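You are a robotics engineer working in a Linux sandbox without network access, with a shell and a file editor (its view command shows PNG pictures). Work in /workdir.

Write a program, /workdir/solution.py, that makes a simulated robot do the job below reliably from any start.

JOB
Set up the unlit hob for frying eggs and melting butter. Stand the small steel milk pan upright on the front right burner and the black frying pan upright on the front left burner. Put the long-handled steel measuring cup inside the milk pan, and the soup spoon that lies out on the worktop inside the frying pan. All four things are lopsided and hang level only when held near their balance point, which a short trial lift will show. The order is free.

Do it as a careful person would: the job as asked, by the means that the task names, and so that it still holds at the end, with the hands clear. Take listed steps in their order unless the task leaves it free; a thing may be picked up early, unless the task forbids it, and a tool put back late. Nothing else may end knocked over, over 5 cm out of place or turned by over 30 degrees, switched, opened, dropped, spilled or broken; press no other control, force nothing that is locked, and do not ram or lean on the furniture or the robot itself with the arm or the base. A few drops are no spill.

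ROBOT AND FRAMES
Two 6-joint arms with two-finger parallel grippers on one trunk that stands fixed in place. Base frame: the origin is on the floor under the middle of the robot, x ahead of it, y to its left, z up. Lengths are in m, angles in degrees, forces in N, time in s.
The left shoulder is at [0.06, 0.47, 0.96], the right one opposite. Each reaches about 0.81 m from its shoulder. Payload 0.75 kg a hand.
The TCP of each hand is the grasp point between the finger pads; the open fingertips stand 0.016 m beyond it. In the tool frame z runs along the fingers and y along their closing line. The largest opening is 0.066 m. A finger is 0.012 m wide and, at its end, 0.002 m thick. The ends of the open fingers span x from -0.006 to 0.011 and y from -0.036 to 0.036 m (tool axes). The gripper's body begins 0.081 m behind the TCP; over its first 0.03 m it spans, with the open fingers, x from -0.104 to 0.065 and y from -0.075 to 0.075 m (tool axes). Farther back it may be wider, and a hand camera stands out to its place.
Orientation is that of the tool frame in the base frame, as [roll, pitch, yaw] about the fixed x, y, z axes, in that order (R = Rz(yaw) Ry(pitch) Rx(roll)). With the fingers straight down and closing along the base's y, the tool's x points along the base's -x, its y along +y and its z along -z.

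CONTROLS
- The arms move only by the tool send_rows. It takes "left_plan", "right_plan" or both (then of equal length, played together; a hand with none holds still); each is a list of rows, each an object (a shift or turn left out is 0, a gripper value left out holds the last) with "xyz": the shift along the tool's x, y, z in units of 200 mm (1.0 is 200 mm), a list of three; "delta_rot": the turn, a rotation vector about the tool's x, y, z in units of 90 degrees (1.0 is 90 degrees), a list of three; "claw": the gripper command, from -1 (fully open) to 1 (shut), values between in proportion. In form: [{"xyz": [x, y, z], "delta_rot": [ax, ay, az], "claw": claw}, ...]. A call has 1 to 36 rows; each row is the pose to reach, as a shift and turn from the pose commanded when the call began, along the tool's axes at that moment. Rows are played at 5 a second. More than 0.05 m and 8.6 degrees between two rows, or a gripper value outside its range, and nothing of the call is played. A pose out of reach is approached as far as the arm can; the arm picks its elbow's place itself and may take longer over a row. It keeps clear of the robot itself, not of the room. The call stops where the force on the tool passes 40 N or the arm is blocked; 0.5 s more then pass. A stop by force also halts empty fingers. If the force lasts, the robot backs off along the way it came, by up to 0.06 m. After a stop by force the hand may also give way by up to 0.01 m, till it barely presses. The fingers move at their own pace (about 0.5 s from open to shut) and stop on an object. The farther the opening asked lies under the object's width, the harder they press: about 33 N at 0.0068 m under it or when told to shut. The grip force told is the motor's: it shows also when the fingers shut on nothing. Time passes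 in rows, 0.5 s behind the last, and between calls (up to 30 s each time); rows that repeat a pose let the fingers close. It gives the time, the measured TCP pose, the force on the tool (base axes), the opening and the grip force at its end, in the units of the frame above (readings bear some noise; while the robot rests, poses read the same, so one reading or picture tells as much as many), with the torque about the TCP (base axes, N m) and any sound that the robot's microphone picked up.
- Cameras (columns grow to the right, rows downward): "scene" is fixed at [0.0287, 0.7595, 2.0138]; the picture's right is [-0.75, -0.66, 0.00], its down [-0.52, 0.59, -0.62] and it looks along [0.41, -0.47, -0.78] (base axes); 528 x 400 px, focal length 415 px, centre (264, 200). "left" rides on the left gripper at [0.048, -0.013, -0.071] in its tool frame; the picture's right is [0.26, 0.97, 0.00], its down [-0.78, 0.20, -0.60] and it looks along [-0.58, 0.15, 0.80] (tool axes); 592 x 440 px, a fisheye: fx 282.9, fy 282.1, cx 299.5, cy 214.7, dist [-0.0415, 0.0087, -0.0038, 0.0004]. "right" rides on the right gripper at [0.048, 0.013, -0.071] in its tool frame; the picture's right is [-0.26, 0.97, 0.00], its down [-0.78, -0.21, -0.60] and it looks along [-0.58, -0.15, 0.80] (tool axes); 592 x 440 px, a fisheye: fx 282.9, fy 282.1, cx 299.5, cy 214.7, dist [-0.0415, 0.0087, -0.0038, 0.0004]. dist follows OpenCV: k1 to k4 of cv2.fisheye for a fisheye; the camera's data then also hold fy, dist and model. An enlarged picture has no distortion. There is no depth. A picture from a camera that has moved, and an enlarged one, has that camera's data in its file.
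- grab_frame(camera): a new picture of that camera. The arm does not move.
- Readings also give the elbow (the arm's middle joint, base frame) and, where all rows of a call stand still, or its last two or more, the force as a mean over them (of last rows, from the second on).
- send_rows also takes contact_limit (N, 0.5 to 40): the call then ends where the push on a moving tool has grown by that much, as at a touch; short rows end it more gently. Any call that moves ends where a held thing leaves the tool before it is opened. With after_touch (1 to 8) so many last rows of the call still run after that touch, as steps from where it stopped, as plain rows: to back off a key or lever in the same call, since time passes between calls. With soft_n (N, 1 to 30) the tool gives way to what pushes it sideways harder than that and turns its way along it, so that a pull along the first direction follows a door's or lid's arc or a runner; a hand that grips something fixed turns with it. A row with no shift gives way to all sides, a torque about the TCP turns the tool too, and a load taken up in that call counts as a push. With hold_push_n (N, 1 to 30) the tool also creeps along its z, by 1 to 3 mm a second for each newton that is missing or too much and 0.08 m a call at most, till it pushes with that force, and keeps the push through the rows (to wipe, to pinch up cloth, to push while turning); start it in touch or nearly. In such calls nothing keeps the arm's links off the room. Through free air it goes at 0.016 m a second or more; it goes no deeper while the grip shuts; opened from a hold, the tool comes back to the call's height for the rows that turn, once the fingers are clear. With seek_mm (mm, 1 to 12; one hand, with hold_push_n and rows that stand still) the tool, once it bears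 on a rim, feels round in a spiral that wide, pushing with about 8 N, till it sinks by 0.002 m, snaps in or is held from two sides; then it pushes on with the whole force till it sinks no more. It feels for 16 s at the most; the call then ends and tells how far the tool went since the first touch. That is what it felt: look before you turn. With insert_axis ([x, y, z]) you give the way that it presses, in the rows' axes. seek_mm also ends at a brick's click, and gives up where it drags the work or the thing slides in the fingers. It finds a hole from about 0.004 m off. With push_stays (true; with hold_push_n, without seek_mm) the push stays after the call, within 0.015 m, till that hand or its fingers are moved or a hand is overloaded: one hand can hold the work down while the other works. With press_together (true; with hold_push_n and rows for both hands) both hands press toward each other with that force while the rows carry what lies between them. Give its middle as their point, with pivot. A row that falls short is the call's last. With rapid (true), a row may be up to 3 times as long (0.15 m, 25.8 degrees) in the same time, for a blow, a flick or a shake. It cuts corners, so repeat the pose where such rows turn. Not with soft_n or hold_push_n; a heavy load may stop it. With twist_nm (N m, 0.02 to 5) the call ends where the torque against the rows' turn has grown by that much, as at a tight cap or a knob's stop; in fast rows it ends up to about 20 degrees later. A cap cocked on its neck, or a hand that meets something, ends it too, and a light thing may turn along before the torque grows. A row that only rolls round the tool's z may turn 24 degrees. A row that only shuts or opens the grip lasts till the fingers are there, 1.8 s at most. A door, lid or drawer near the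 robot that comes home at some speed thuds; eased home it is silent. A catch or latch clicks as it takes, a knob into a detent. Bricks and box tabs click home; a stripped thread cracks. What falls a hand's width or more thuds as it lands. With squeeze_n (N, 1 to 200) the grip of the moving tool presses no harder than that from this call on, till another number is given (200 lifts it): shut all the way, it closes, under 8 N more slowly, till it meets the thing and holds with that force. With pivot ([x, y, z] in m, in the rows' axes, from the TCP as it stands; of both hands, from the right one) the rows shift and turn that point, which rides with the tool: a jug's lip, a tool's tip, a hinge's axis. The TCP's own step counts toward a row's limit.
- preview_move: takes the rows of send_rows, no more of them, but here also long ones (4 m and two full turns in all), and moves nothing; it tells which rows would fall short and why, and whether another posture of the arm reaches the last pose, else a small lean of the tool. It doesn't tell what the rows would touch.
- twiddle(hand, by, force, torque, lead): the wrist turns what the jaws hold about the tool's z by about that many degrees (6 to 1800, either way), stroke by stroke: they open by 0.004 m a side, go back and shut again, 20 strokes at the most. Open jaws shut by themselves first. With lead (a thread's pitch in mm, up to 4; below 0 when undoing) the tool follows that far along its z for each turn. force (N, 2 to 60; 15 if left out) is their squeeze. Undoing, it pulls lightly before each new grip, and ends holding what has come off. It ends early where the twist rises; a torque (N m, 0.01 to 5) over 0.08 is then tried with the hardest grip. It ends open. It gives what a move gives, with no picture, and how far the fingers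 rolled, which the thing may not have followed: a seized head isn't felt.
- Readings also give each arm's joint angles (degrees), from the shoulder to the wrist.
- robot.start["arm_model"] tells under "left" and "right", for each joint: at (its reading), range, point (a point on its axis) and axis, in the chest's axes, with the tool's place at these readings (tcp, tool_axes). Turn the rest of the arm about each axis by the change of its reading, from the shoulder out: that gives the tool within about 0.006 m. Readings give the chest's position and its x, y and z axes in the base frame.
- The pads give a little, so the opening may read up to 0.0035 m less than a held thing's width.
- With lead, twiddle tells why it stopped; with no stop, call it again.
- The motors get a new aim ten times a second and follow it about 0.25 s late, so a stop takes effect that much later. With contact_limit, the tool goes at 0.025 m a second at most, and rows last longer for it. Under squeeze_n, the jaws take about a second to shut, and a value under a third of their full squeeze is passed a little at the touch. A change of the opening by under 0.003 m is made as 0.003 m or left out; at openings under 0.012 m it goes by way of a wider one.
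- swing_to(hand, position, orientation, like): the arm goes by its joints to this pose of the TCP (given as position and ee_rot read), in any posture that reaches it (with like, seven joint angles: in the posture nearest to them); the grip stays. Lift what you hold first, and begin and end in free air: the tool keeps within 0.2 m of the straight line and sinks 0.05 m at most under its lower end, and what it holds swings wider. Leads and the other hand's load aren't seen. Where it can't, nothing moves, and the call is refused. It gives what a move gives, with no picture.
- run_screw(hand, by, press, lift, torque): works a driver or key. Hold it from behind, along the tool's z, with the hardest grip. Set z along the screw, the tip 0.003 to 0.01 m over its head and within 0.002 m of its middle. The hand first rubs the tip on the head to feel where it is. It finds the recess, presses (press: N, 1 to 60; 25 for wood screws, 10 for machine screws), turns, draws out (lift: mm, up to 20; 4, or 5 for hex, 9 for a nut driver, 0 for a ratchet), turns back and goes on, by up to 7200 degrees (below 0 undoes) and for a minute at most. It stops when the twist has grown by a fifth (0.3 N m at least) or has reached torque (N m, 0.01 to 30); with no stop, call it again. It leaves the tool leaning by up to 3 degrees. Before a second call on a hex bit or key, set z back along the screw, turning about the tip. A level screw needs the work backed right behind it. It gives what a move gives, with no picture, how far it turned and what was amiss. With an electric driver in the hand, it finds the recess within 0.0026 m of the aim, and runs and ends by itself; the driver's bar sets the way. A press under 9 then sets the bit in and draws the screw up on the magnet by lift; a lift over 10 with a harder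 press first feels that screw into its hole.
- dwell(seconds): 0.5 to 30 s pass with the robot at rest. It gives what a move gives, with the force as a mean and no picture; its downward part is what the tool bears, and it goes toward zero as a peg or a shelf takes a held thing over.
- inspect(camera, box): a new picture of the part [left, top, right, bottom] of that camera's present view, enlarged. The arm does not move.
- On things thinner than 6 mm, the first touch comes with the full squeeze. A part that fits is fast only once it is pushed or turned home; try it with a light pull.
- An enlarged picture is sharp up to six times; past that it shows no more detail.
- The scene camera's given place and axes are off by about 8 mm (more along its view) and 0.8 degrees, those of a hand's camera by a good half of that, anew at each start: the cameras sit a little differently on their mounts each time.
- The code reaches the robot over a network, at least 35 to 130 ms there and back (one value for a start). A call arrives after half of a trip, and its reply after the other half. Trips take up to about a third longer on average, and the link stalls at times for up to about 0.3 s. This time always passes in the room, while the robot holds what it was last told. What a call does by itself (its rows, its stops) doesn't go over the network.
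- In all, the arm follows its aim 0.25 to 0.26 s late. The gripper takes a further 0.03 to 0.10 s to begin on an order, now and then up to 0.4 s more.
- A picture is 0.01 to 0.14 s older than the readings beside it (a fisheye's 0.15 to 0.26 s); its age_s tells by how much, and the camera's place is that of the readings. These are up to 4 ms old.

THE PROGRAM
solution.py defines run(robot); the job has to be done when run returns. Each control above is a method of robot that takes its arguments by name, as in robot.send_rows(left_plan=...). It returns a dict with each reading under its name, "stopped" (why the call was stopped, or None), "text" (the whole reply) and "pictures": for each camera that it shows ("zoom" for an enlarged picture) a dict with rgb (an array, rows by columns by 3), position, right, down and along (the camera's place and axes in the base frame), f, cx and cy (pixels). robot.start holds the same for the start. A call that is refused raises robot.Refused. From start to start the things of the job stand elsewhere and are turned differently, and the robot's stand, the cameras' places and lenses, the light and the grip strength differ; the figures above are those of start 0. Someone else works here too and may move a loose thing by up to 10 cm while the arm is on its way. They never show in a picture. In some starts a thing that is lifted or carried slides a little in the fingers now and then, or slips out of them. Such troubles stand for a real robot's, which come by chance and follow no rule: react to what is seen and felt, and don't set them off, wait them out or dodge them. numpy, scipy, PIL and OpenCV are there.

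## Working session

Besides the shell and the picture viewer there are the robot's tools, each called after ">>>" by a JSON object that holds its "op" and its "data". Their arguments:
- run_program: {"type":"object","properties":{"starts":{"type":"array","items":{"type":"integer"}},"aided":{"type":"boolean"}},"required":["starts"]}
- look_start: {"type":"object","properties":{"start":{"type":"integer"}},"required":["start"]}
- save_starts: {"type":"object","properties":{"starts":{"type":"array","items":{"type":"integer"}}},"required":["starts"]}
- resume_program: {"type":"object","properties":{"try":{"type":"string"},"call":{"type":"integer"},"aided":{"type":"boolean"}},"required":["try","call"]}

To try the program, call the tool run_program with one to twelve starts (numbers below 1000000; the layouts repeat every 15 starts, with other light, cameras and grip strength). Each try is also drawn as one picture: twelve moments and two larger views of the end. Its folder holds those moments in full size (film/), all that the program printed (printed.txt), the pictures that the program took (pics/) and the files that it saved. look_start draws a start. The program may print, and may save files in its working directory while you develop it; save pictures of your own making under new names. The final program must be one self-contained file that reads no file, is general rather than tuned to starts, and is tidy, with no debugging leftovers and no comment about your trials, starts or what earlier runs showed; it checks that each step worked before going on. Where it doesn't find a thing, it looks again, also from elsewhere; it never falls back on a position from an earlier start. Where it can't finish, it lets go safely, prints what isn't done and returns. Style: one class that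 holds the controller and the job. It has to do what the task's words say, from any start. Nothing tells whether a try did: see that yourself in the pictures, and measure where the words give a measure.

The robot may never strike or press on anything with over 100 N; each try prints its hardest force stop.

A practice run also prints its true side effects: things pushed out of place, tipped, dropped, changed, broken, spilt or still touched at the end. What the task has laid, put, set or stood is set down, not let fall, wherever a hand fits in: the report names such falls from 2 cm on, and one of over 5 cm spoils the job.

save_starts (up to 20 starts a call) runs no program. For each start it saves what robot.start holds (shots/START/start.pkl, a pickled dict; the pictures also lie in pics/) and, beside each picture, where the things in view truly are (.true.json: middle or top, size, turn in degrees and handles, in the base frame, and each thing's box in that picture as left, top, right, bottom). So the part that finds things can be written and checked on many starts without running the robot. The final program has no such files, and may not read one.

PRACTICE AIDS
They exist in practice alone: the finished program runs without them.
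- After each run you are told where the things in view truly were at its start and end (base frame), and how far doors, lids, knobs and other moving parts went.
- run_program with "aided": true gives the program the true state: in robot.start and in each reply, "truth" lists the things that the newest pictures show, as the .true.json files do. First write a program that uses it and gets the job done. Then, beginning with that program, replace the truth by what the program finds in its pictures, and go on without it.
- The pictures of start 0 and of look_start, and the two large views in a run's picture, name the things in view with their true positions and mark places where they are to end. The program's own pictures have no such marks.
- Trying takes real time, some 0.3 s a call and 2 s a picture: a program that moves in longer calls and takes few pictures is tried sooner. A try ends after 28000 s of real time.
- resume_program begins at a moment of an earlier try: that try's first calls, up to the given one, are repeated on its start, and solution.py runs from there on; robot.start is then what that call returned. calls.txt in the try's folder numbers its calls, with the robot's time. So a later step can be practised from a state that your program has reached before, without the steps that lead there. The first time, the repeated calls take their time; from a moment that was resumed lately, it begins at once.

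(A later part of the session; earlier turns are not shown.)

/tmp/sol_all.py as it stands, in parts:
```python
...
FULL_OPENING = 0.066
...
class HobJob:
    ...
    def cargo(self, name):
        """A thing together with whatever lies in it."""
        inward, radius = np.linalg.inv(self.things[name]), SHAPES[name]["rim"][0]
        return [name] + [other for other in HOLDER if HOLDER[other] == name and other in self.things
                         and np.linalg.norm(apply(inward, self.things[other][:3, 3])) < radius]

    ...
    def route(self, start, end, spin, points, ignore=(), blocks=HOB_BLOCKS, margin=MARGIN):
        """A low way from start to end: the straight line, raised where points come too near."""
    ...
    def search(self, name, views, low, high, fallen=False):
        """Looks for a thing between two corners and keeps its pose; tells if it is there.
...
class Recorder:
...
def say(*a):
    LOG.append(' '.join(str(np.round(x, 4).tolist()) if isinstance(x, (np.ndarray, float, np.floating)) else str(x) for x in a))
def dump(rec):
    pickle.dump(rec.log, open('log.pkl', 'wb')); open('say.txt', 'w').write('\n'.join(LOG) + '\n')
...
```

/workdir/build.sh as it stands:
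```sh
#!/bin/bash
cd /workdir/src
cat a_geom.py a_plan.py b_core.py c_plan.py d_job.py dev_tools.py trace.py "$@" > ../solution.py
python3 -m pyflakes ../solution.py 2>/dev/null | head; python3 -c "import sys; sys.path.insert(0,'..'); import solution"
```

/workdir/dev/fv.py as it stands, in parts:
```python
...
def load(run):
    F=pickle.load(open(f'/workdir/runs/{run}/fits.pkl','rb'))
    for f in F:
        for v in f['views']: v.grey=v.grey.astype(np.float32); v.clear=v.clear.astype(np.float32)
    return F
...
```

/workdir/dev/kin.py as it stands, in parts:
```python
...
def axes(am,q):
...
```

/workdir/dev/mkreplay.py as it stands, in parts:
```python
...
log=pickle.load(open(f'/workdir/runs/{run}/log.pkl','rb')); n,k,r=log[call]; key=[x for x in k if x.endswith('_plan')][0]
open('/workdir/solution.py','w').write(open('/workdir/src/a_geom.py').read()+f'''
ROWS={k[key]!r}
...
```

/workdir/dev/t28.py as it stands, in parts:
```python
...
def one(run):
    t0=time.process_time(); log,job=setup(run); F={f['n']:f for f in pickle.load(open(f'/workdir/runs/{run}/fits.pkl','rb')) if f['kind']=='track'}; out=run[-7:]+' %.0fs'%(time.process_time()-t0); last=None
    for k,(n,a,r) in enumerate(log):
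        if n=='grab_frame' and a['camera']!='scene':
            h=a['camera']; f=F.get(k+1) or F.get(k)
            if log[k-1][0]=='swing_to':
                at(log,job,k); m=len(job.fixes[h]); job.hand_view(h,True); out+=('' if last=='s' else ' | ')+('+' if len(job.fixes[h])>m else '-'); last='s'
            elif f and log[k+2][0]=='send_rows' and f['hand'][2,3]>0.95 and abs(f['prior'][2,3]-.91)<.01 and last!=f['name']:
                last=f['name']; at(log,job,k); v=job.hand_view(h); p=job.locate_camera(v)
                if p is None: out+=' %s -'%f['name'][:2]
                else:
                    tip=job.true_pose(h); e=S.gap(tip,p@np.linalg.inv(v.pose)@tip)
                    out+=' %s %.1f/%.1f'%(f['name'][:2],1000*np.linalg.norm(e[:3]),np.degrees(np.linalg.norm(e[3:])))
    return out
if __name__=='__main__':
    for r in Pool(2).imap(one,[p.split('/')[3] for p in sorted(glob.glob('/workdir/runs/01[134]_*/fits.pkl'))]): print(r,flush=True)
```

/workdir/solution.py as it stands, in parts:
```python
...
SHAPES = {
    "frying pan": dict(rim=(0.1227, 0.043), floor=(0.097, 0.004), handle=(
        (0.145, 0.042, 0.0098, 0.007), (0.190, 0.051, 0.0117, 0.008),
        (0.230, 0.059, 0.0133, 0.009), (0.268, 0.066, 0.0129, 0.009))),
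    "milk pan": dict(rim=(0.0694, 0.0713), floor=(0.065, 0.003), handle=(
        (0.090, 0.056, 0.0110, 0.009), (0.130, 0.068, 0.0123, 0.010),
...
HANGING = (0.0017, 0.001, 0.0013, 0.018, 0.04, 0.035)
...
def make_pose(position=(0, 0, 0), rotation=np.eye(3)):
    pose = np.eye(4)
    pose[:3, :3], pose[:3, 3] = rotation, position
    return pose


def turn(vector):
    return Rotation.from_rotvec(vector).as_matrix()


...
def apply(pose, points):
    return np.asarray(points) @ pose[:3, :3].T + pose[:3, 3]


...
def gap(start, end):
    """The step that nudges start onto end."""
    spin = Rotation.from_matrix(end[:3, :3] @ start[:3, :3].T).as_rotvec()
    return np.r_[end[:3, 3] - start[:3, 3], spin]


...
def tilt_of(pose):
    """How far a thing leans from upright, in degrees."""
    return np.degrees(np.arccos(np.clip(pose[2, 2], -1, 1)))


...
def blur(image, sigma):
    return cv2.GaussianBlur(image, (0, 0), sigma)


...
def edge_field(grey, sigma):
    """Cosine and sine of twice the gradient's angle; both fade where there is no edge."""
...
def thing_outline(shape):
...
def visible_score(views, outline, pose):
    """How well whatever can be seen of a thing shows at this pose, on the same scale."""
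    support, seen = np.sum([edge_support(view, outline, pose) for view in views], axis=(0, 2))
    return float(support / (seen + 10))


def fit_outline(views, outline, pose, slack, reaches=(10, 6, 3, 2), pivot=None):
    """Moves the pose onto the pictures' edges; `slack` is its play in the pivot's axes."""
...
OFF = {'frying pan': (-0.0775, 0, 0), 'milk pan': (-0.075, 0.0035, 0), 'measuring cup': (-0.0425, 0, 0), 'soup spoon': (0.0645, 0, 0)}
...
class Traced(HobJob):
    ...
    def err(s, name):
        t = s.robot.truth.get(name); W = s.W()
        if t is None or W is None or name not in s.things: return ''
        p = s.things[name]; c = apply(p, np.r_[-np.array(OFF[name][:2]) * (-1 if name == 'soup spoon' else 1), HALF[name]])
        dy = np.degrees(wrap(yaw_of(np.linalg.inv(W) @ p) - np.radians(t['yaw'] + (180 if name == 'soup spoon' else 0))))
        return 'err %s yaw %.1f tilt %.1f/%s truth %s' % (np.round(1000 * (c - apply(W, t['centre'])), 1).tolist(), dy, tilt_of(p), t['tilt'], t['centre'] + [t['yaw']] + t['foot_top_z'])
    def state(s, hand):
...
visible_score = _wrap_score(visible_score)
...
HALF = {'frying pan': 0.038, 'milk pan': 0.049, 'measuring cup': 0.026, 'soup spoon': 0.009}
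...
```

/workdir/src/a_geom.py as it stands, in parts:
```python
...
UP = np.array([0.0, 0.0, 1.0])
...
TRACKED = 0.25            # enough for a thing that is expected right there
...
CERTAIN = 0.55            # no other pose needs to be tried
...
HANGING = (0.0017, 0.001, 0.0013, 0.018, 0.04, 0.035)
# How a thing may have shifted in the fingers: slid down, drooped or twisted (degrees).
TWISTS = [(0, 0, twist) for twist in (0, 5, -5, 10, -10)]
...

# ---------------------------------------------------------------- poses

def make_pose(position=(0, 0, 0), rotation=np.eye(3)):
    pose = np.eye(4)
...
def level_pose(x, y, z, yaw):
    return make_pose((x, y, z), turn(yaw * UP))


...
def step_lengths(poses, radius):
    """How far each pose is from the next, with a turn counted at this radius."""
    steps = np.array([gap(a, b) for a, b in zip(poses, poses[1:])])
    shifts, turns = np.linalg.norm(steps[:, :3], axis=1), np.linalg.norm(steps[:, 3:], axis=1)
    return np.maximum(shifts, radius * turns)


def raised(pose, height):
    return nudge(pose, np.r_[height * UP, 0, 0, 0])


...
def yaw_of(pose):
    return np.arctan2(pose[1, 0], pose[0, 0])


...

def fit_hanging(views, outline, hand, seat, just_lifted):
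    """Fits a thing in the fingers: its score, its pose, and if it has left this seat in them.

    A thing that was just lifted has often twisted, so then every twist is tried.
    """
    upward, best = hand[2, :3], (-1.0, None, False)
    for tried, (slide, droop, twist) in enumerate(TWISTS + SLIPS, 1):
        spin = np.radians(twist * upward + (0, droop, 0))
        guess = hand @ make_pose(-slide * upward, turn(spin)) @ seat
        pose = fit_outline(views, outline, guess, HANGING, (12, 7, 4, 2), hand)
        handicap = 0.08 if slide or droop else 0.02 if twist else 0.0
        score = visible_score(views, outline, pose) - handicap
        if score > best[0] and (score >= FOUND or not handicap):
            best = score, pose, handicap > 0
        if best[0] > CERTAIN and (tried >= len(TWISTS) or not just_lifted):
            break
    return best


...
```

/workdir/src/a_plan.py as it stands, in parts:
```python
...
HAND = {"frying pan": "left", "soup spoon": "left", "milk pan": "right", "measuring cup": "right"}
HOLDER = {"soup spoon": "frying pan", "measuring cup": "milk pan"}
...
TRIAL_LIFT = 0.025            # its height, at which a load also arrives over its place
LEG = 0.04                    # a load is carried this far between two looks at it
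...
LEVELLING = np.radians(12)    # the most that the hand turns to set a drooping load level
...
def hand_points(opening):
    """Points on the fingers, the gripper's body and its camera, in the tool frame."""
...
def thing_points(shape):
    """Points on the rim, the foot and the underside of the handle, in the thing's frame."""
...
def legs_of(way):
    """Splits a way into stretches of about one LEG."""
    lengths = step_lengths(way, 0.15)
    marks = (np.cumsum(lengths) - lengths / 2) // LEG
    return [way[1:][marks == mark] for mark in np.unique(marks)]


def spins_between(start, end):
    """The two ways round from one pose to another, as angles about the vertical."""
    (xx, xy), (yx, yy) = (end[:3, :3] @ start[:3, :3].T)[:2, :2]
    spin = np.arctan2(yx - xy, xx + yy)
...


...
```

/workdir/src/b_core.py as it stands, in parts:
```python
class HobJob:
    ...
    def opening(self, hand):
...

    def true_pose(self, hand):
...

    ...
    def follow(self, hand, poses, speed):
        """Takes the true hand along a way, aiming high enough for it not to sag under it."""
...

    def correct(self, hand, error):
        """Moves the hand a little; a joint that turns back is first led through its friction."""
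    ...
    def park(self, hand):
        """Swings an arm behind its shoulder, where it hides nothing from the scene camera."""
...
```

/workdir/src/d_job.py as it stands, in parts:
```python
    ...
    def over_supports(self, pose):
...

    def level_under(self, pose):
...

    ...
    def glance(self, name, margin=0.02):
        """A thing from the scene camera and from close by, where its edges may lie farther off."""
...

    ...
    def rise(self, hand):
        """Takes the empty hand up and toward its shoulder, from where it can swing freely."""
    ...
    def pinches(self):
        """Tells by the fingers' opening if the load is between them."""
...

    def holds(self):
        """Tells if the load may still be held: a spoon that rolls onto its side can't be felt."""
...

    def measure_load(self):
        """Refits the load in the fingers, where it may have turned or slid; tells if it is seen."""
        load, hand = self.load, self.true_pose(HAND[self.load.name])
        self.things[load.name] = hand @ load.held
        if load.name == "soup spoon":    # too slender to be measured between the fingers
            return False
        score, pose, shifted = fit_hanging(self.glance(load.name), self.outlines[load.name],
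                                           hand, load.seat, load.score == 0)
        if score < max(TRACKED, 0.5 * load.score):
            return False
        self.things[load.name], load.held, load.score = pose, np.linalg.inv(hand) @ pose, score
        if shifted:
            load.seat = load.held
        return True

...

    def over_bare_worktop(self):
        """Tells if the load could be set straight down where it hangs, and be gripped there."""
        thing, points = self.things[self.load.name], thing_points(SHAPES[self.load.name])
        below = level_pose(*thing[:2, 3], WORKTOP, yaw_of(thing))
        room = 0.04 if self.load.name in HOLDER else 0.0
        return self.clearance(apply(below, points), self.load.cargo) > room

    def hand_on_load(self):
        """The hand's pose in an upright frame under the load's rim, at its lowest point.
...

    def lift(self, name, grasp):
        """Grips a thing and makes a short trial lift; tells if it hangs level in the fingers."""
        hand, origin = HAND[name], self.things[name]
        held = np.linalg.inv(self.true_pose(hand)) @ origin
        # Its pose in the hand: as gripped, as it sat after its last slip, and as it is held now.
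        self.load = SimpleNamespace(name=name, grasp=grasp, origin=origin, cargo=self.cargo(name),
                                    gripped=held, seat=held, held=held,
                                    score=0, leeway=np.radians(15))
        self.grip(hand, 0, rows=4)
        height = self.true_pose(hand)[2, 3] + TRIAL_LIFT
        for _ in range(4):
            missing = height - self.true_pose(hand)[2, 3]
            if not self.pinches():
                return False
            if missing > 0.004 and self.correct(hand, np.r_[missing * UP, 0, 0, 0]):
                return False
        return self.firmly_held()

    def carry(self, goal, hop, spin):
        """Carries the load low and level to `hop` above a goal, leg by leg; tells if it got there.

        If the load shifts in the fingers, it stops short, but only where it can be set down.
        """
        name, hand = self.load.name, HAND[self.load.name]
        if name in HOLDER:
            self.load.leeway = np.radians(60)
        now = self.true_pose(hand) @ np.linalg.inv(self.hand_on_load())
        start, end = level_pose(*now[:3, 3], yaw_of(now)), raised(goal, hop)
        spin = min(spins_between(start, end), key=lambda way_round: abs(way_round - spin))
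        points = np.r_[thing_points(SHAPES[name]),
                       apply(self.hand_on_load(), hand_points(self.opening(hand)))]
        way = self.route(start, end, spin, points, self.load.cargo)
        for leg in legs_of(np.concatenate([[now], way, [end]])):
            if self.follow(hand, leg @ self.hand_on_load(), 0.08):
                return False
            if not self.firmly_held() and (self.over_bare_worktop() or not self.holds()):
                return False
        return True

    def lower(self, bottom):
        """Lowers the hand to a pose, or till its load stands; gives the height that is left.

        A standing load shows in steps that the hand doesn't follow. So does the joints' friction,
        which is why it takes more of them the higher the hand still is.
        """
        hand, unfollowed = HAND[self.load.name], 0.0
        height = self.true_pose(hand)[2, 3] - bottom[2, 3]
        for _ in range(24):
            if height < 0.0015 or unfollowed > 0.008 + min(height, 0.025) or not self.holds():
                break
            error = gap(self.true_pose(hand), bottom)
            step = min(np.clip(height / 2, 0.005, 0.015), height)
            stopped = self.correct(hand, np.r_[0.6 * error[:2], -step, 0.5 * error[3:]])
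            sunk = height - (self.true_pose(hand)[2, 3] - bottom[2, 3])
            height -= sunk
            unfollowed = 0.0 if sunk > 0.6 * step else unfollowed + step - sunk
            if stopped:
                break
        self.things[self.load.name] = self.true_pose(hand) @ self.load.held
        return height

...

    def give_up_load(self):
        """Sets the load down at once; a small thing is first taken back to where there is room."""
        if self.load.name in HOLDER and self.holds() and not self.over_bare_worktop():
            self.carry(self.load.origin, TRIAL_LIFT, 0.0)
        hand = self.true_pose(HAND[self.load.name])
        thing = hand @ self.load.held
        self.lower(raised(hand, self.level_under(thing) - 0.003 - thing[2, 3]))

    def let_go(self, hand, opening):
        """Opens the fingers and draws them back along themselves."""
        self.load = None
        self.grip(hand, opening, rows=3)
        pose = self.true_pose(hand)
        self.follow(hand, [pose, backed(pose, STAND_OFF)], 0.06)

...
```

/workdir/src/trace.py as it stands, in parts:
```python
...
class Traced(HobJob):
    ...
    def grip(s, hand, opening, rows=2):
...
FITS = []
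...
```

```bash
cd /workdir; cat > dev/t50.py <<'EOF'
import glob, re, sys
rows=[]
for f in sorted(glob.glob('runs/*/say.txt')):
    run=f.split('/')[1]
    if int(run[:3])<int(sys.argv[1]): continue
    L=open(f).read().split('\n'); last=None; prov=False; op0=None
    for l in L:
        if 'PROVOKE' in l: prov=True
        m=re.search(r'play \d+ #(\d+) t \d+ at (\[.*?\]) lag \[(.*?) \|.*?F (\[.*?\]) open ([\d.]+)',l)
        if m: last=m.groups()
        if '> lift' in l: op0=None
        m=re.search(r'< firmly_held (frying pan|milk pan) (ok|FAIL) (\[.*?\]) #(\d+) err (\[.*?\]) yaw (\S+) tilt (\S+)/(\d+)',l)
        if m and last:
            n,ok,sc,call,err,yaw,t,tt=m.groups(); sc=eval(sc); err=eval(err)
            op=float(last[4]); op0=op0 or op
            bad=abs(err[2])>8 or abs(float(t)-int(tt))>4
            if ok=='FAIL' or bad or abs(op-op0)>0.0006 or int(tt)>7:
                print(run,'P' if prov else ' ',n[:4],ok,'#'+call,'max %.2f'%max(sc or [0]),'first %.2f'%(sc or [0])[0],'ez %.0f'%err[2],'tilt',t,tt,'op %.4f/%.4f'%(op,op0),'lag',last[2],'y %.2f'%eval(last[1])[1])
            rows.append((n,ok))
from collections import Counter
print(Counter(rows))
EOF
python3 dev/t50.py 12 | cut -c1-150 | awk '{k=$1; c[k]++; if (c[k]<=3) print}' | head -150
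```

```text
012_start1 P fryi FAIL #53 max 0.00 first 0.00 ez 74 tilt 0.2 18 op 0.0040/0.0040 lag 0.5 -3.2 25.8 y 0.39
012_start1 P fryi ok #79 max 0.53 first 0.53 ez -3 tilt 16.3 15 op 0.0042/0.0042 lag 5.3 -1.6 29.4 y 0.37
012_start1 P milk FAIL #171 max 0.00 first 0.00 ez 84 tilt 0.8 30 op 0.0040/0.0040 lag -2.7 0.3 28.5 y -0.48
012_start10 P fryi FAIL #55 max 0.00 first 0.00 ez 74 tilt 0.3 17 op 0.0039/0.0034 lag -1.7 -3.4 25.4 y 0.44
012_start10 P fryi ok #84 max 0.62 first 0.62 ez 0 tilt 15.9 16 op 0.0026/0.0026 lag 3.8 -1.4 31.4 y 0.44
012_start10 P milk FAIL #155 max 0.00 first 0.00 ez 37 tilt 1.8 19 op 0.0047/0.0047 lag 3.6 1.1 9.8 y -0.38
012_start4 P fryi FAIL #50 max 0.00 first 0.00 ez 79 tilt 0.8 16 op 0.0032/0.0032 lag -0.5 -4.0 21.8 y 0.47
012_start4 P fryi ok #75 max 0.57 first 0.57 ez -2 tilt 15.0 15 op 0.0034/0.0034 lag 6.1 -0.4 25.2 y 0.45
012_start4 P milk FAIL #161 max 0.00 first 0.00 ez 81 tilt 0.8 25 op 0.0030/0.0030 lag 2.9 1.5 8.0 y -0.47
012_start7   fryi ok #42 max 0.55 first 0.51 ez 16 tilt 3.3 3 op 0.0032/0.0032 lag 4.7 -2.1 25.7 y 0.56
012_start7   fryi ok #45 max 0.35 first 0.29 ez 30 tilt 0.6 13 op 0.0053/0.0032 lag 1.0 -3.5 27.4 y 0.54
012_start7   fryi ok #48 max 0.33 first 0.25 ez 38 tilt 10.7 17 op 0.0061/0.0032 lag 0.6 -4.3 22.8 y 0.51
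012_start8 P fryi FAIL #56 max 0.00 first 0.00 ez 23 tilt 2.1 5 op 0.0027/0.0027 lag 5.7 -3.3 15.0 y 0.30
012_start8 P milk FAIL #128 max 0.00 first 0.00 ez 88 tilt 1.1 33 op 0.0039/0.0039 lag 3.4 1.9 7.0 y -0.48
012_start8 P fryi FAIL #183 max 0.54 first 0.41 ez -3 tilt 1.5 2 op 0.0039/0.0031 lag 3.7 -2.0 24.2 y 0.27
013_start41   fryi ok #59 max 0.23 first 0.20 ez 27 tilt 1.1 15 op 0.0044/0.0027 lag 0.2 -2.1 22.0 y 0.44
013_start41   fryi ok #62 max 0.22 first 0.21 ez 26 tilt 0.2 15 op 0.0034/0.0027 lag 3.8 -4.1 18.3 y 0.40
013_start41   fryi ok #65 max 0.27 first 0.19 ez 24 tilt 0.9 14 op 0.0031/0.0027 lag 5.2 -3.4 14.7 y 0.35
013_start42   milk ok #170 max 0.57 first 0.57 ez 1 tilt 2.7 7 op 0.0043/0.0043 lag -1.4 2.3 19.4 y -0.56
014_start49   milk ok #189 max 0.68 first 0.68 ez -1 tilt 0.3 5 op 0.0031/0.0031 lag 1.3 0.9 11.2 y -0.30
031_start1089   fryi FAIL #51 max 0.30 first 0.21 ez 38 tilt 1.2 15 op 0.0057/0.0033 lag -1.4 -5.4 15.6 y 0.51
031_start1089   fryi ok #54 max 0.43 first 0.32 ez 30 tilt 1.2 11 op 0.0039/0.0033 lag -0.2 -19.8 17.9 y 0.49
031_start1089   fryi ok #57 max 0.45 first 0.33 ez 30 tilt 2.4 11 op 0.0045/0.0033 lag 2.8 -21.3 22.0 y 0.45
Counter({('frying pan', 'ok'): 282, ('milk pan', 'ok'): 280, ('frying pan', 'FAIL'): 7, ('milk pan', 'FAIL'): 4})
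```

```bash
cd /workdir; cat > dev/t51.py <<'EOF'
import sys, pickle, numpy as np
sys.path.insert(0,'/workdir'); import solution as S
from solution import *
def views_of(f):
    vs=[SimpleNamespace(**{**vars(v),'grey':v.grey.astype(np.float32),'clear':v.clear.astype(np.float32)}) for v in f['views']]
    vs[0].edges=[blur(p,2.0) for p in edge_field(vs[0].grey,1.5)]
    return vs
for run,calls in (('031_start1089',(48,51,54,57,60,63,66,69)),('012_start7',(42,45,48)),('013_start41',(59,62,65))):
    F=pickle.load(open(f'runs/{run}/fits.pkl','rb'))
    for f in F:
        if f['kind']=='held' and f['n'] in calls:
            vs=views_of(f); hand=f['hand']; ex=f['extra']; seat=ex.get('gripped'); ol=thing_outline(SHAPES[f['name']])
            res=[]
            for ax in (0,8,-8,16,-16,24,-24):
                for ay in (0,8,-8,16,-16):
                  for sl in (0,0.008):
                    guess=hand@make_pose(-sl*hand[2,:3],turn(np.radians([ax,ay,0])))@seat
                    pose=fit_outline(vs,ol,guess,HANGING,(12,7,4,2),hand)
                    res.append((visible_score(vs,ol,pose),ax,ay,sl,pose))
            res.sort(key=lambda r:-r[0])
            print(run,f['n'],'true tilt',f['truth']['tilt'],'centre y in tool %.3f'%seat[1,3], len(vs))
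            for sc,ax,ay,sl,pose in res[:3]:
                held=np.linalg.inv(hand)@pose
                print('   %.2f'%sc,ax,ay,sl,'tilt %.1f'%tilt_of(pose),'droop',np.degrees(gap(seat,held)[3:]).round(),'shift',(1000*apply(held-seat,ex['grasp'].contact)).round(), 'zc err %.0f'%(1000*(apply(pose,(0.0775,0,0.038))[2]-f['truth']['centre'][2])))
EOF
python3 dev/t51.py
```

```text
031_start1089 48 true tilt 1 centre y in tool -0.080 2
   0.60 0 0 0 tilt 0.8 droop [-1.  1.  3.] shift [-1. -2. -1.] zc err 3
   0.60 0 -8 0 tilt 0.8 droop [-1.  0.  3.] shift [-0. -3. -1.] zc err 3
   0.48 -8 -8 0.008 tilt 10.4 droop [-10.  -5.  -0.] shift [0. 5. 7.] zc err -13
031_start1089 51 true tilt 15 centre y in tool -0.080 2
   0.50 -24 0 0 tilt 20.5 droop [-21.  -3.  -2.] shift [ 0.  4. -0.] zc err 17
   0.45 -16 0 0.008 tilt 16.6 droop [-17.   5.   5.] shift [1. 7. 6.] zc err 10
   0.42 -16 -8 0.008 tilt 18.5 droop [-16. -11.   2.] shift [0. 7. 7.] zc err 21
031_start1089 54 true tilt 11 centre y in tool -0.080 2
   0.60 -16 -8 0 tilt 14.0 droop [-13.  -2.   0.] shift [3. 3. 0.] zc err 19
   0.60 -16 0 0.008 tilt 13.1 droop [-12.  -1.   2.] shift [0. 4. 7.] zc err 14
   0.60 -16 0 0 tilt 13.9 droop [-13.  -1.   1.] shift [2. 3. 0.] zc err 18
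031_start1089 57 true tilt 11 centre y in tool -0.080 2
   0.49 -8 8 0 tilt 10.8 droop [-8.  9.  4.] shift [ 1.  0. -0.] zc err 18
   0.48 -8 -8 0.008 tilt 12.5 droop [ -9. -11.   0.] shift [-2.  6.  7.] zc err 20
   0.48 -8 -16 0.008 tilt 14.4 droop [-10. -14.  -1.] shift [-0.  6.  7.] zc err 21
031_start1089 60 true tilt 8 centre y in tool -0.080 2
   0.53 -16 0 0 tilt 15.8 droop [-18.   0.   2.] shift [0. 3. 0.] zc err 8
   0.50 -8 0 0 tilt 5.5 droop [-7.  2.  1.] shift [ 0. -0. -1.] zc err 19
   0.48 -16 0 0.008 tilt 14.3 droop [-17.  -2.  -2.] shift [-1.  7.  6.] zc err 2
031_start1089 63 true tilt 10 centre y in tool -0.080 2
   0.51 -8 8 0 tilt 10.8 droop [-8.  3. -2.] shift [1. 1. 0.] zc err 15
   0.51 -8 0 0.008 tilt 9.7 droop [-7.  4.  0.] shift [-3.  4.  5.] zc err 10
   0.49 -8 0 0 tilt 10.2 droop [-8.  4.  0.] shift [-1.  4. -1.] zc err 15
031_start1089 66 true tilt 8 centre y in tool -0.080 2
   0.53 -8 8 0 tilt 7.8 droop [-6.  4. -1.] shift [-2.  3. -1.] zc err 14
   0.52 -8 8 0.008 tilt 7.8 droop [-5.  4. -1.] shift [-4.  4.  4.] zc err 10
   0.51 -8 0 0.008 tilt 7.3 droop [-5.  4. -0.] shift [-4.  4.  3.] zc err 11
031_start1089 69 true tilt 7 centre y in tool -0.080 2
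   0.52 -8 8 0 tilt 5.5 droop [-6.  3. -1.] shift [-2.  2. -2.] zc err 15
   0.48 -8 8 0.008 tilt 5.9 droop [-5.  3. -1.] shift [-2.  4.  5.] zc err 10
   0.47 -8 0 0.008 tilt 5.7 droop [-5.  3. -2.] shift [-2.  4.  5.] zc err 10
012_start7 42 true tilt 3 centre y in tool -0.081 2
   0.61 0 0 0.008 tilt 3.5 droop [-3.  2.  2.] shift [ 2.  1. 14.] zc err 5
   0.61 -8 0 0.008 tilt 4.0 droop [-3.  1.  2.] shift [ 2. -0. 13.] zc err 6
   0.60 0 8 0.008 tilt 3.6 droop [-2.  2.  2.] shift [ 1.  1. 13.] zc err 5
012_start7 45 true tilt 13 centre y in tool -0.081 2
   0.60 -16 0 0.008 tilt 14.1 droop [-15.   2.   2.] shift [ 2.  3. 13.] zc err 6
   0.60 -16 8 0.008 tilt 13.9 droop [-14.   2.   2.] shift [ 2.  4. 13.] zc err 6
   0.55 -16 8 0 tilt 14.0 droop [-15.   3.   2.] shift [3. 1. 5.] zc err 14
012_start7 48 true tilt 17 centre y in tool -0.081 2
   0.53 -24 0 0.008 tilt 18.2 droop [-19.   2.   2.] shift [ 3.  4. 11.] zc err 8
   0.51 -16 0 0.008 tilt 15.5 droop [-17.   4.   3.] shift [ 1.  6. 10.] zc err 9
   0.50 -16 8 0.008 tilt 15.5 droop [-17.   5.   3.] shift [-0.  6. 10.] zc err 8
013_start41 59 true tilt 15 centre y in tool -0.080 2
   0.36 -8 16 0 tilt 15.2 droop [-5. 18. -0.] shift [0. 0. 6.] zc err 4
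   0.29 -8 8 0 tilt 14.6 droop [-7. 16.  0.] shift [-1.  0. -1.] zc err 10
   0.24 -8 16 0.008 tilt 14.2 droop [-8. 15.  0.] shift [-2.  5.  9.] zc err -2
013_start41 62 true tilt 15 centre y in tool -0.080 2
   0.46 -8 16 0 tilt 15.4 droop [-5. 18.  1.] shift [ 4. -2.  7.] zc err 5
   0.45 -8 16 0.008 tilt 15.0 droop [-4. 17.  1.] shift [0. 1. 9.] zc err 3
   0.25 -8 0 0 tilt 8.6 droop [-7.  3. -3.] shift [ 0. -0. -3.] zc err 19
013_start41 65 true tilt 14 centre y in tool -0.080 2
   0.50 -8 16 0 tilt 14.2 droop [-5. 18.  1.] shift [ 3. -2.  6.] zc err 4
   0.48 -8 16 0.008 tilt 13.7 droop [-4. 17.  2.] shift [0. 1. 8.] zc err 2
   0.36 0 16 0.008 tilt 13.6 droop [-4. 15. -2.] shift [6. 4. 7.] zc err 1
```

```bash
cd /workdir; cat > dev/t52.py <<'EOF'
import glob, re, sys, numpy as np
from collections import defaultdict
D=defaultdict(list)
for f in sorted(glob.glob('runs/*/say.txt')):
    run=f.split('/')[1]
    if int(run[:3])<9: continue
    cur=None; prov=False
    for l in open(f):
        if 'PROVOKE' in l: cur=None
        m=re.search(r'> carry (.*)',l)
        if m: cur=m.group(1).strip()
        if '< carry' in l: cur=None
        m=re.search(r'play \d+ #(\d+) t \d+ at (\[.*?\]) lag \[(.*?) \|.*?F (\[.*?\]) open ([\d.]+)',l)
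        if m and cur:
            lag=[float(x) for x in m.group(3).split()]
            D[cur].append((np.hypot(*lag[:2]),run,m.group(1),lag))
for n,v in D.items():
    v.sort(reverse=True); a=np.array([x[0] for x in v])
    print(n,len(a),np.percentile(a,[50,90,99]).round(1))
    for x in v[:7]: print('   %.1f'%x[0],*x[1:])
EOF
python3 dev/t52.py; ls runs/*/fits.pkl | wc -l; ls -d runs/*/fits.pkl | cut -d/ -f2 | cut -c1-3 | uniq -c
```

```text
frying pan 366 [4.4 7.2 9. ]
   21.5 031_start1089 55 [2.8, -21.3, 22.0]
   19.8 031_start1089 52 [-0.2, -19.8, 17.9]
   18.7 012_start7 49 [4.0, -18.3, 10.8]
   10.6 012_start7 52 [2.3, -10.3, 6.2]
   8.2 015_start52 62 [7.2, -4.0, 15.9]
   8.2 012_start8 219 [6.2, -5.4, 15.3]
   8.2 013_start39 63 [7.7, -2.7, 15.0]
soup spoon 619 [3.2 4.7 5.6]
   6.1 013_start37 98 [4.9, -3.7, 4.5]
   6.1 031_start62 106 [5.9, -1.4, 6.6]
   6.0 019_start52 44 [4.9, -3.4, 5.9]
   5.9 015_start51 105 [5.2, -2.7, 5.3]
   5.8 013_start37 97 [4.9, -3.1, 5.6]
   5.6 013_start43 104 [4.6, -3.2, 7.8]
   5.6 013_start36 113 [5.0, -2.5, 8.7]
milk pan 363 [3.3 4.6 5.5]
   6.1 013_start36 167 [5.2, 3.2, 12.3]
   5.9 013_start40 155 [5.7, 1.5, 17.3]
   5.6 013_start41 170 [5.4, 1.5, 12.0]
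   5.6 014_start51 173 [4.8, 2.8, 11.4]
   5.5 014_start51 176 [4.4, 3.3, 12.3]
   5.4 013_start41 167 [4.0, 3.7, 8.9]
   5.4 015_start51 163 [5.0, 2.0, 9.8]
measuring cup 558 [2.4 3.7 5.4]
   7.9 010_start27 288 [-7.8, -1.2, 16.8]
   7.7 010_start18 251 [-7.7, 0.3, 24.0]
   6.6 010_start27 285 [-6.6, -0.7, 20.1]
   6.3 010_start18 248 [-6.2, -1.2, 26.0]
   5.8 010_start27 291 [-5.7, 0.9, 16.4]
   5.5 014_start49 224 [0.5, 5.5, 12.0]
   5.3 010_start18 245 [-5.0, -1.9, 27.7]
66
      1 006
      3 007
      8 008
      8 010
      6 011
      5 012
      9 013
      8 014
      4 015
      1 016
      1 017
      1 018
      1 019
      1 020
      1 021
      4 030
      4 031
```

```bash
cd /workdir; cp -r src old/src_031; python3 - <<'EOF'
import re
p='src/a_geom.py'; s=open(p).read()
old=s[s.index('# How a thing may have shifted in the fingers'):s.index('\n\n# ---------------------------------------------------------------- poses')]
new='''# How a thing may have shifted in the fingers: slid down, pried them apart, drooped between them
# or twisted (degrees).
TWISTS = [(0, 0, 0, twist) for twist in (0, 5, -5, 10, -10)]
SLIPS = [(0, 0, 12, 0), (0, 0, -12, 0), (0.012, 0, 0, 0), (0.024, 0, 0, 0),
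         (0, 0, 25, 0), (0, 0, -25, 0), (0, 0, 40, 0), (0, 0, -40, 0),
         (0.004, 8, 0, 0), (0.004, 8, 16, 0), (0.004, 8, -16, 0),
         (0, 16, 0, 0), (0.008, 16, 0, 0), (0, 24, 0, 0), (0.008, 24, 0, 0)]
'''
s=s.replace(old,new)
s=s.replace('''    for tried, (slide, droop, twist) in enumerate(TWISTS + SLIPS, 1):
        spin = np.radians(twist * upward + (0, droop, 0))
''','''    for tried, (slide, pry, droop, twist) in enumerate(TWISTS + SLIPS, 1):
        spin = np.radians(twist * upward + (np.copysign(pry, seat[1, 3]), droop, 0))
''').replace("handicap = 0.08 if slide or droop else","handicap = 0.08 if slide or pry or droop else")
open(p,'w').write(s)
EOF
./build.sh; nproc
cat > dev/t53.py <<'EOF'
import sys, pickle, glob, numpy as np
sys.path.insert(0,'/workdir'); import solution as S
from solution import *
from multiprocessing import Pool
def views_of(f):
    vs=[SimpleNamespace(**{**vars(v),'grey':v.grey.astype(np.float32),'clear':v.clear.astype(np.float32)}) for v in f['views']]
    vs[0].edges=[blur(p,2.0) for p in edge_field(vs[0].grey,1.5)]
    return vs
NEW=list(S.SLIPS)
def job(path):
    out=[]
    for f in pickle.load(open(path,'rb')):
        if f['kind']!='held' or not f['extra'] or f['W'] is None: continue
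        ex=f['extra']; seat=ex.get('seat',ex.get('gripped')); 
        if seat is None: continue
        vs=views_of(f); ol=thing_outline(SHAPES[f['name']]); r=[]
        for sl in (NEW[:8],NEW):
            S.SLIPS=sl
            sc,pose,sh=fit_hanging(vs,ol,f['hand'],seat,ex.get('score',1)==0)
            c=apply(pose,np.r_[-np.array(OFF[f['name']][:2]),HALF[f['name']]])
            r.append((round(sc,2),round(tilt_of(pose),1),round(1000*(c[2]-f['truth']['centre'][2])),sh))
            if sc>CERTAIN: r.append(r[0]); break
        out.append((path.split('/')[1],f['name'],f['n'],f['truth']['tilt'],r[0],r[1]))
    return out
if __name__=='__main__':
    P=[p for p in sorted(glob.glob('runs/*/fits.pkl')) if p.split('/')[1][:3] in ('011','012','013','014','015','031')]
    with Pool(4) as pool: R=sum(pool.map(job,P,1),[])
    print(len(R))
    for r in R:
        if r[4]!=r[5]: print(*r)
EOF
OMP_NUM_THREADS=1 OPENBLAS_NUM_THREADS=1 timeout 570 python3 dev/t53.py
```

```text
2
1110
012_start7 frying pan 45 13 (0.29, np.float64(3.2), 31, False) (0.52, np.float64(14.1), 6, True)
012_start7 frying pan 48 17 (0.25, np.float64(2.3), 33, False) (0.46, np.float64(16.7), 6, True)
012_start8 frying pan 183 2 (0.46, np.float64(1.5), -3, True) (0.47, np.float64(2.5), 3, True)
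013_start42 measuring cup 236 5 (0.5, np.float64(5.7), 2, True) (0.55, np.float64(9.0), -1, True)
015_start52 measuring cup 240 3 (0.55, np.float64(2.5), 0, False) (0.55, np.float64(7.2), -2, True)
031_start1089 frying pan 51 15 (0.22, np.float64(4.2), 38, False) (0.42, np.float64(20.5), 17, True)
031_start1089 frying pan 54 11 (0.32, np.float64(1.2), 31, False) (0.52, np.float64(13.1), 14, True)
031_start1089 frying pan 60 8 (0.33, np.float64(3.3), 25, False) (0.48, np.float64(15.9), 7, True)
```

```bash
cd /workdir; python3 - <<'EOF'
p='src/a_geom.py'; s=open(p).read()
old=s[s.index('SLIPS = [(0, 0, 12, 0)'):s.index('\n\n# ---------------------------------------------------------------- poses')]
new='''SLIPS = [(0, 0, 12, 0), (0, 0, -12, 0), (0.012, 0, 0, 0), (0.024, 0, 0, 0),
         (0, 0, 25, 0), (0, 0, -25, 0), (0, 0, 40, 0), (0, 0, -40, 0)]
PRYING = [(0.004, 8, 0, 0), (0.004, 8, 16, 0), (0.004, 8, -16, 0),
          (0, 16, 0, 0), (0.008, 16, 0, 0), (0, 24, 0, 0), (0.008, 24, 0, 0)]
'''
s=s.replace(old,new)
s=s.replace("def fit_hanging(views, outline, hand, seat, just_lifted):","def fit_hanging(views, outline, hand, seat, slips, just_lifted):")
s=s.replace("enumerate(TWISTS + SLIPS, 1)","enumerate(TWISTS + slips, 1)")
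open(p,'w').write(s)

p='src/a_plan.py'; s=open(p).read()
s=s.replace('''    """Splits a way into stretches of about one LEG."""
    lengths = step_lengths(way, 0.15)
    marks = (np.cumsum(lengths) - lengths / 2) // LEG
    return [way[1:][marks == mark] for mark in np.unique(marks)]
''','''    """Splits a way into stretches of about one LEG; each begins where the last one ends."""
    lengths = step_lengths(way, 0.15)
    _, firsts = np.unique((np.cumsum(lengths) - lengths / 2) // LEG, return_index=True)
    return [way[first:last + 1] for first, last in zip(firsts, [*firsts[1:], len(way)])]
''')
open(p,'w').write(s)

p='src/d_job.py'; s=open(p).read()
a=s.index('    def measure_load(self):'); b=s.index('    def over_bare_worktop(self):')
s=s[:a]+'''    def pried(self):
        """Tells if a pan has tipped across the fingers, which changes their opening."""
        change = self.opening(HAND[self.load.name]) - self.load.opening
        return self.load.name not in HOLDER and abs(change) > 0.001

    def measure_load(self):
        """Refits the load in the fingers, where it may have turned or slid; tells if it is seen."""
        load, hand = self.load, self.true_pose(HAND[self.load.name])
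        self.things[load.name] = hand @ load.held
        if load.name == "soup spoon":    # too slender to be measured between the fingers
            return False
        slips = SLIPS + PRYING if self.pried() or load.shaky else SLIPS
        score, pose, shifted = fit_hanging(self.glance(load.name), self.outlines[load.name],
                                           hand, load.seat, slips, load.score == 0)
        if score < max(TRACKED, 0.5 * load.score):
            return False
        self.things[load.name], load.held, load.score = pose, np.linalg.inv(hand) @ pose, score
        if shifted:
            load.seat = load.held
        return True

    def droop(self):
        """The turn of the load in the fingers since it was gripped, about the tool's axes."""
        return gap(self.load.gripped, self.load.held)[3:]

    def firmly_held(self):
        """Tells if the load is still deep in the fingers, and hangs free and nearly level."""
        load = self.load
        if not self.holds():
            return False
        seen, caught = self.measure_load(), np.hypot(*self.lag(HAND[load.name])[:2]) > 0.013
        if load.name not in HOLDER and (caught or self.pried() or not seen):
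            load.shaky = True
            return False
        slide = apply(load.held - load.gripped, load.grasp.contact)[2]
        return self.pinches() and slide < 0.012 and np.linalg.norm(self.droop()) < load.leeway

'''+s[b:]
a=s.index('    def lift(self, name, grasp):'); b=s.index('    def lower(self, bottom):')
s=s[:a]+'''    def lift(self, name, grasp):
        """Grips a thing and makes a short trial lift; tells if it hangs level in the fingers."""
        hand, origin = HAND[name], self.things[name]
        held = np.linalg.inv(self.true_pose(hand)) @ origin
        # Its pose in the hand: as gripped, as it sat after its last slip, and as it is held now.
        self.load = SimpleNamespace(name=name, grasp=grasp, origin=origin, cargo=self.cargo(name),
                                    gripped=held, seat=held, held=held, opening=grasp.width,
                                    score=0, leeway=np.radians(15), shaky=False, legs=[])
        self.grip(hand, 0, rows=4)
        height = self.true_pose(hand)[2, 3] + TRIAL_LIFT
        for _ in range(4):
            missing = height - self.true_pose(hand)[2, 3]
            if not self.pinches():
                return False
            if missing > 0.004 and self.correct(hand, np.r_[missing * UP, 0, 0, 0]):
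                return False
        self.load.opening = self.opening(hand)
        return self.firmly_held()

    def carry_along(self, leg):
        """Takes the load along a leg; a shaky pan goes higher, as it may droop more than is seen."""
        load, hand = self.load, HAND[self.load.name]
        spare = load.shaky * np.interp(np.linalg.norm(self.droop()), (0, LEVELLING), (0.04, 0.01))
        stopped = self.follow(hand, make_pose(spare * UP) @ leg @ self.hand_on_load(), 0.08)
        self.things[load.name] = self.true_pose(hand) @ load.held
        return stopped

    def carry(self, goal, hop, spin):
        """Carries the load low and level to `hop` above a goal, leg by leg; tells if it got there.

        If the load shifts in the fingers, it stops short, unless a pan is over the supports by
        then, or a small thing over anything but the bare worktop.
        """
        name, hand = self.load.name, HAND[self.load.name]
        if name in HOLDER:
            self.load.leeway = np.radians(60)
        now = self.true_pose(hand) @ np.linalg.inv(self.hand_on_load())
        start, end = level_pose(*now[:3, 3], yaw_of(now)), raised(goal, hop)
        spin = min(spins_between(start, end), key=lambda way_round: abs(way_round - spin))
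        points = np.r_[thing_points(SHAPES[name]),
                       apply(self.hand_on_load(), hand_points(self.opening(hand)))]
        way = self.route(start, end, spin, points, self.load.cargo)
        for leg in legs_of(np.concatenate([[now], way, [end]])):
            self.load.legs.append(leg)
            if self.carry_along(leg):
                return False
            committed = (not self.over_bare_worktop() if name in HOLDER
                         else self.over_supports(self.things[name]))
            if not self.firmly_held() and not (committed and self.holds()):
                return False
        return True

'''+s[b:]
a=s.index('    def give_up_load(self):'); b=s.index('    def let_go(self, hand, opening):')
s=s[:a]+'''    def give_up_load(self):
        """Sets the load down at once, or takes it back first to where there is room for it."""
        load = self.load
        if load.name in HOLDER:
            if self.holds() and not self.over_bare_worktop():
                self.carry(load.origin, TRIAL_LIFT, 0.0)
        elif not self.over_supports(self.things[load.name]):
            while load.legs and self.holds() and not self.over_bare_worktop():
                self.carry_along(load.legs.pop()[::-1])
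        hand = self.true_pose(HAND[load.name])
        thing = hand @ load.held
        self.lower(raised(hand, self.level_under(thing) - 0.003 - thing[2, 3]))

'''+s[b:]
open(p,'w').write(s)
EOF
awk 'length>100 {print FILENAME": "FNR}' src/{a_geom,a_plan,b_core,c_plan,d_job}.py; ./build.sh; grep -n "open" runs/031_start62/say.txt | sed -n 1,3p | cut -c1-150
```

```text
src/d_job.py: 239
11:      grip 0.028 #26 t 41 at [0.4215, 0.4637, 1.1145] lag [0.3 0.2 3.7 | 0.2 -0.6 0.2] F [-8.2, 2.6, -5.6] open 0.0281
12:      play 13 #27 t 44 at [0.4541, 0.6019, 1.001] lag [1.3 1.2 1.6 | -0.1 -0.6 0.2] F [2.3, 1.1, 6.2] open 0.0281 
13:      play 2 #28 t 45 at [0.4542, 0.6031, 0.9847] lag [2.1 0.9 2.0 | -0.4 -0.6 0.2] F [1.6, 1.1, 7.1] open 0.0281 
```

```bash
cd /workdir; python3 - <<'EOF'
p='src/d_job.py'; s=open(p).read()
s=s.replace('"""Takes the load along a leg; a shaky pan goes higher, as it may droop more than is seen."""','"""Takes the load along a leg; a shaky pan goes higher, as it may droop unseen."""')
open(p,'w').write(s)
EOF
cat > src/prov_pry.py <<'EOF'

class Provoked(Traced):
    done = None
    def follow(s, hand, poses, speed):
        r = Traced.follow(s, hand, poses, speed)
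        if s.done is None: s.done = set(); s.rng = np.random.default_rng(int(1e4 * abs(s.robot.start['left_position'][1] + s.robot.start['right_position'][0]))); s.share = dict(zip(SHAPES, s.rng.uniform(-0.3, 1.4, 4)))
        if s.load and s.load.name not in s.done:
            n = s.load.name; p = s.true_pose(hand) @ s.load.held
            d = abs(apply(np.linalg.inv(s.hob), p[:3, 3])[1]) - 0.332
            if n not in HOLDER and d < s.share[n] * SHAPES[n]['floor'][0] + 0.01:
                s.done.add(n); o = s.opening(hand)
                for f in (20, 15, 11, 8, 6, 4):
                    s.reading = s.robot.send_rows(**{hand + '_plan': [{'claw': 1}] * 4}, squeeze_n=f)
                    if abs(s.opening(hand) - o) > 0.0012: break
                say('PROVOKE', n, 'd %.3f z %.3f' % (d, p[2, 3]), f, s.opening(hand)); print('provoke', n, 'd %.3f z %.3f' % (d, p[2, 3]), f, s.opening(hand))
                s.reading = s.robot.send_rows(**{hand + '_plan': [{'claw': 1}] * 1}, squeeze_n=f + 2)
        return r
    def let_go(s, hand, opening):
        Traced.let_go(s, hand, opening)
        s.reading = s.robot.send_rows(**{hand + '_plan': [{'claw': 1 - 2 * opening / FULL_OPENING}]}, squeeze_n=200)
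    def try_to_place(s, name):
        if name in HOLDER: raise Done()
        return Traced.try_to_place(s, name)
    def serve(s, hand):
        try: Traced.serve(s, hand)
        except Done:
            s.rise(hand); s.park(hand)
            if hand == 'right': raise
class Done(Exception): pass
def run(robot):
    rec = Recorder(robot)
    try: Provoked(rec).run()
    except Done: pass
    except Exception: print(traceback.format_exc()[-900:]); say(traceback.format_exc())
    finally: dump(rec); pickle.dump(FITS, open('fits.pkl', 'wb'))
EOF
./build.sh prov_pry.py
```

```text
(no output)
```

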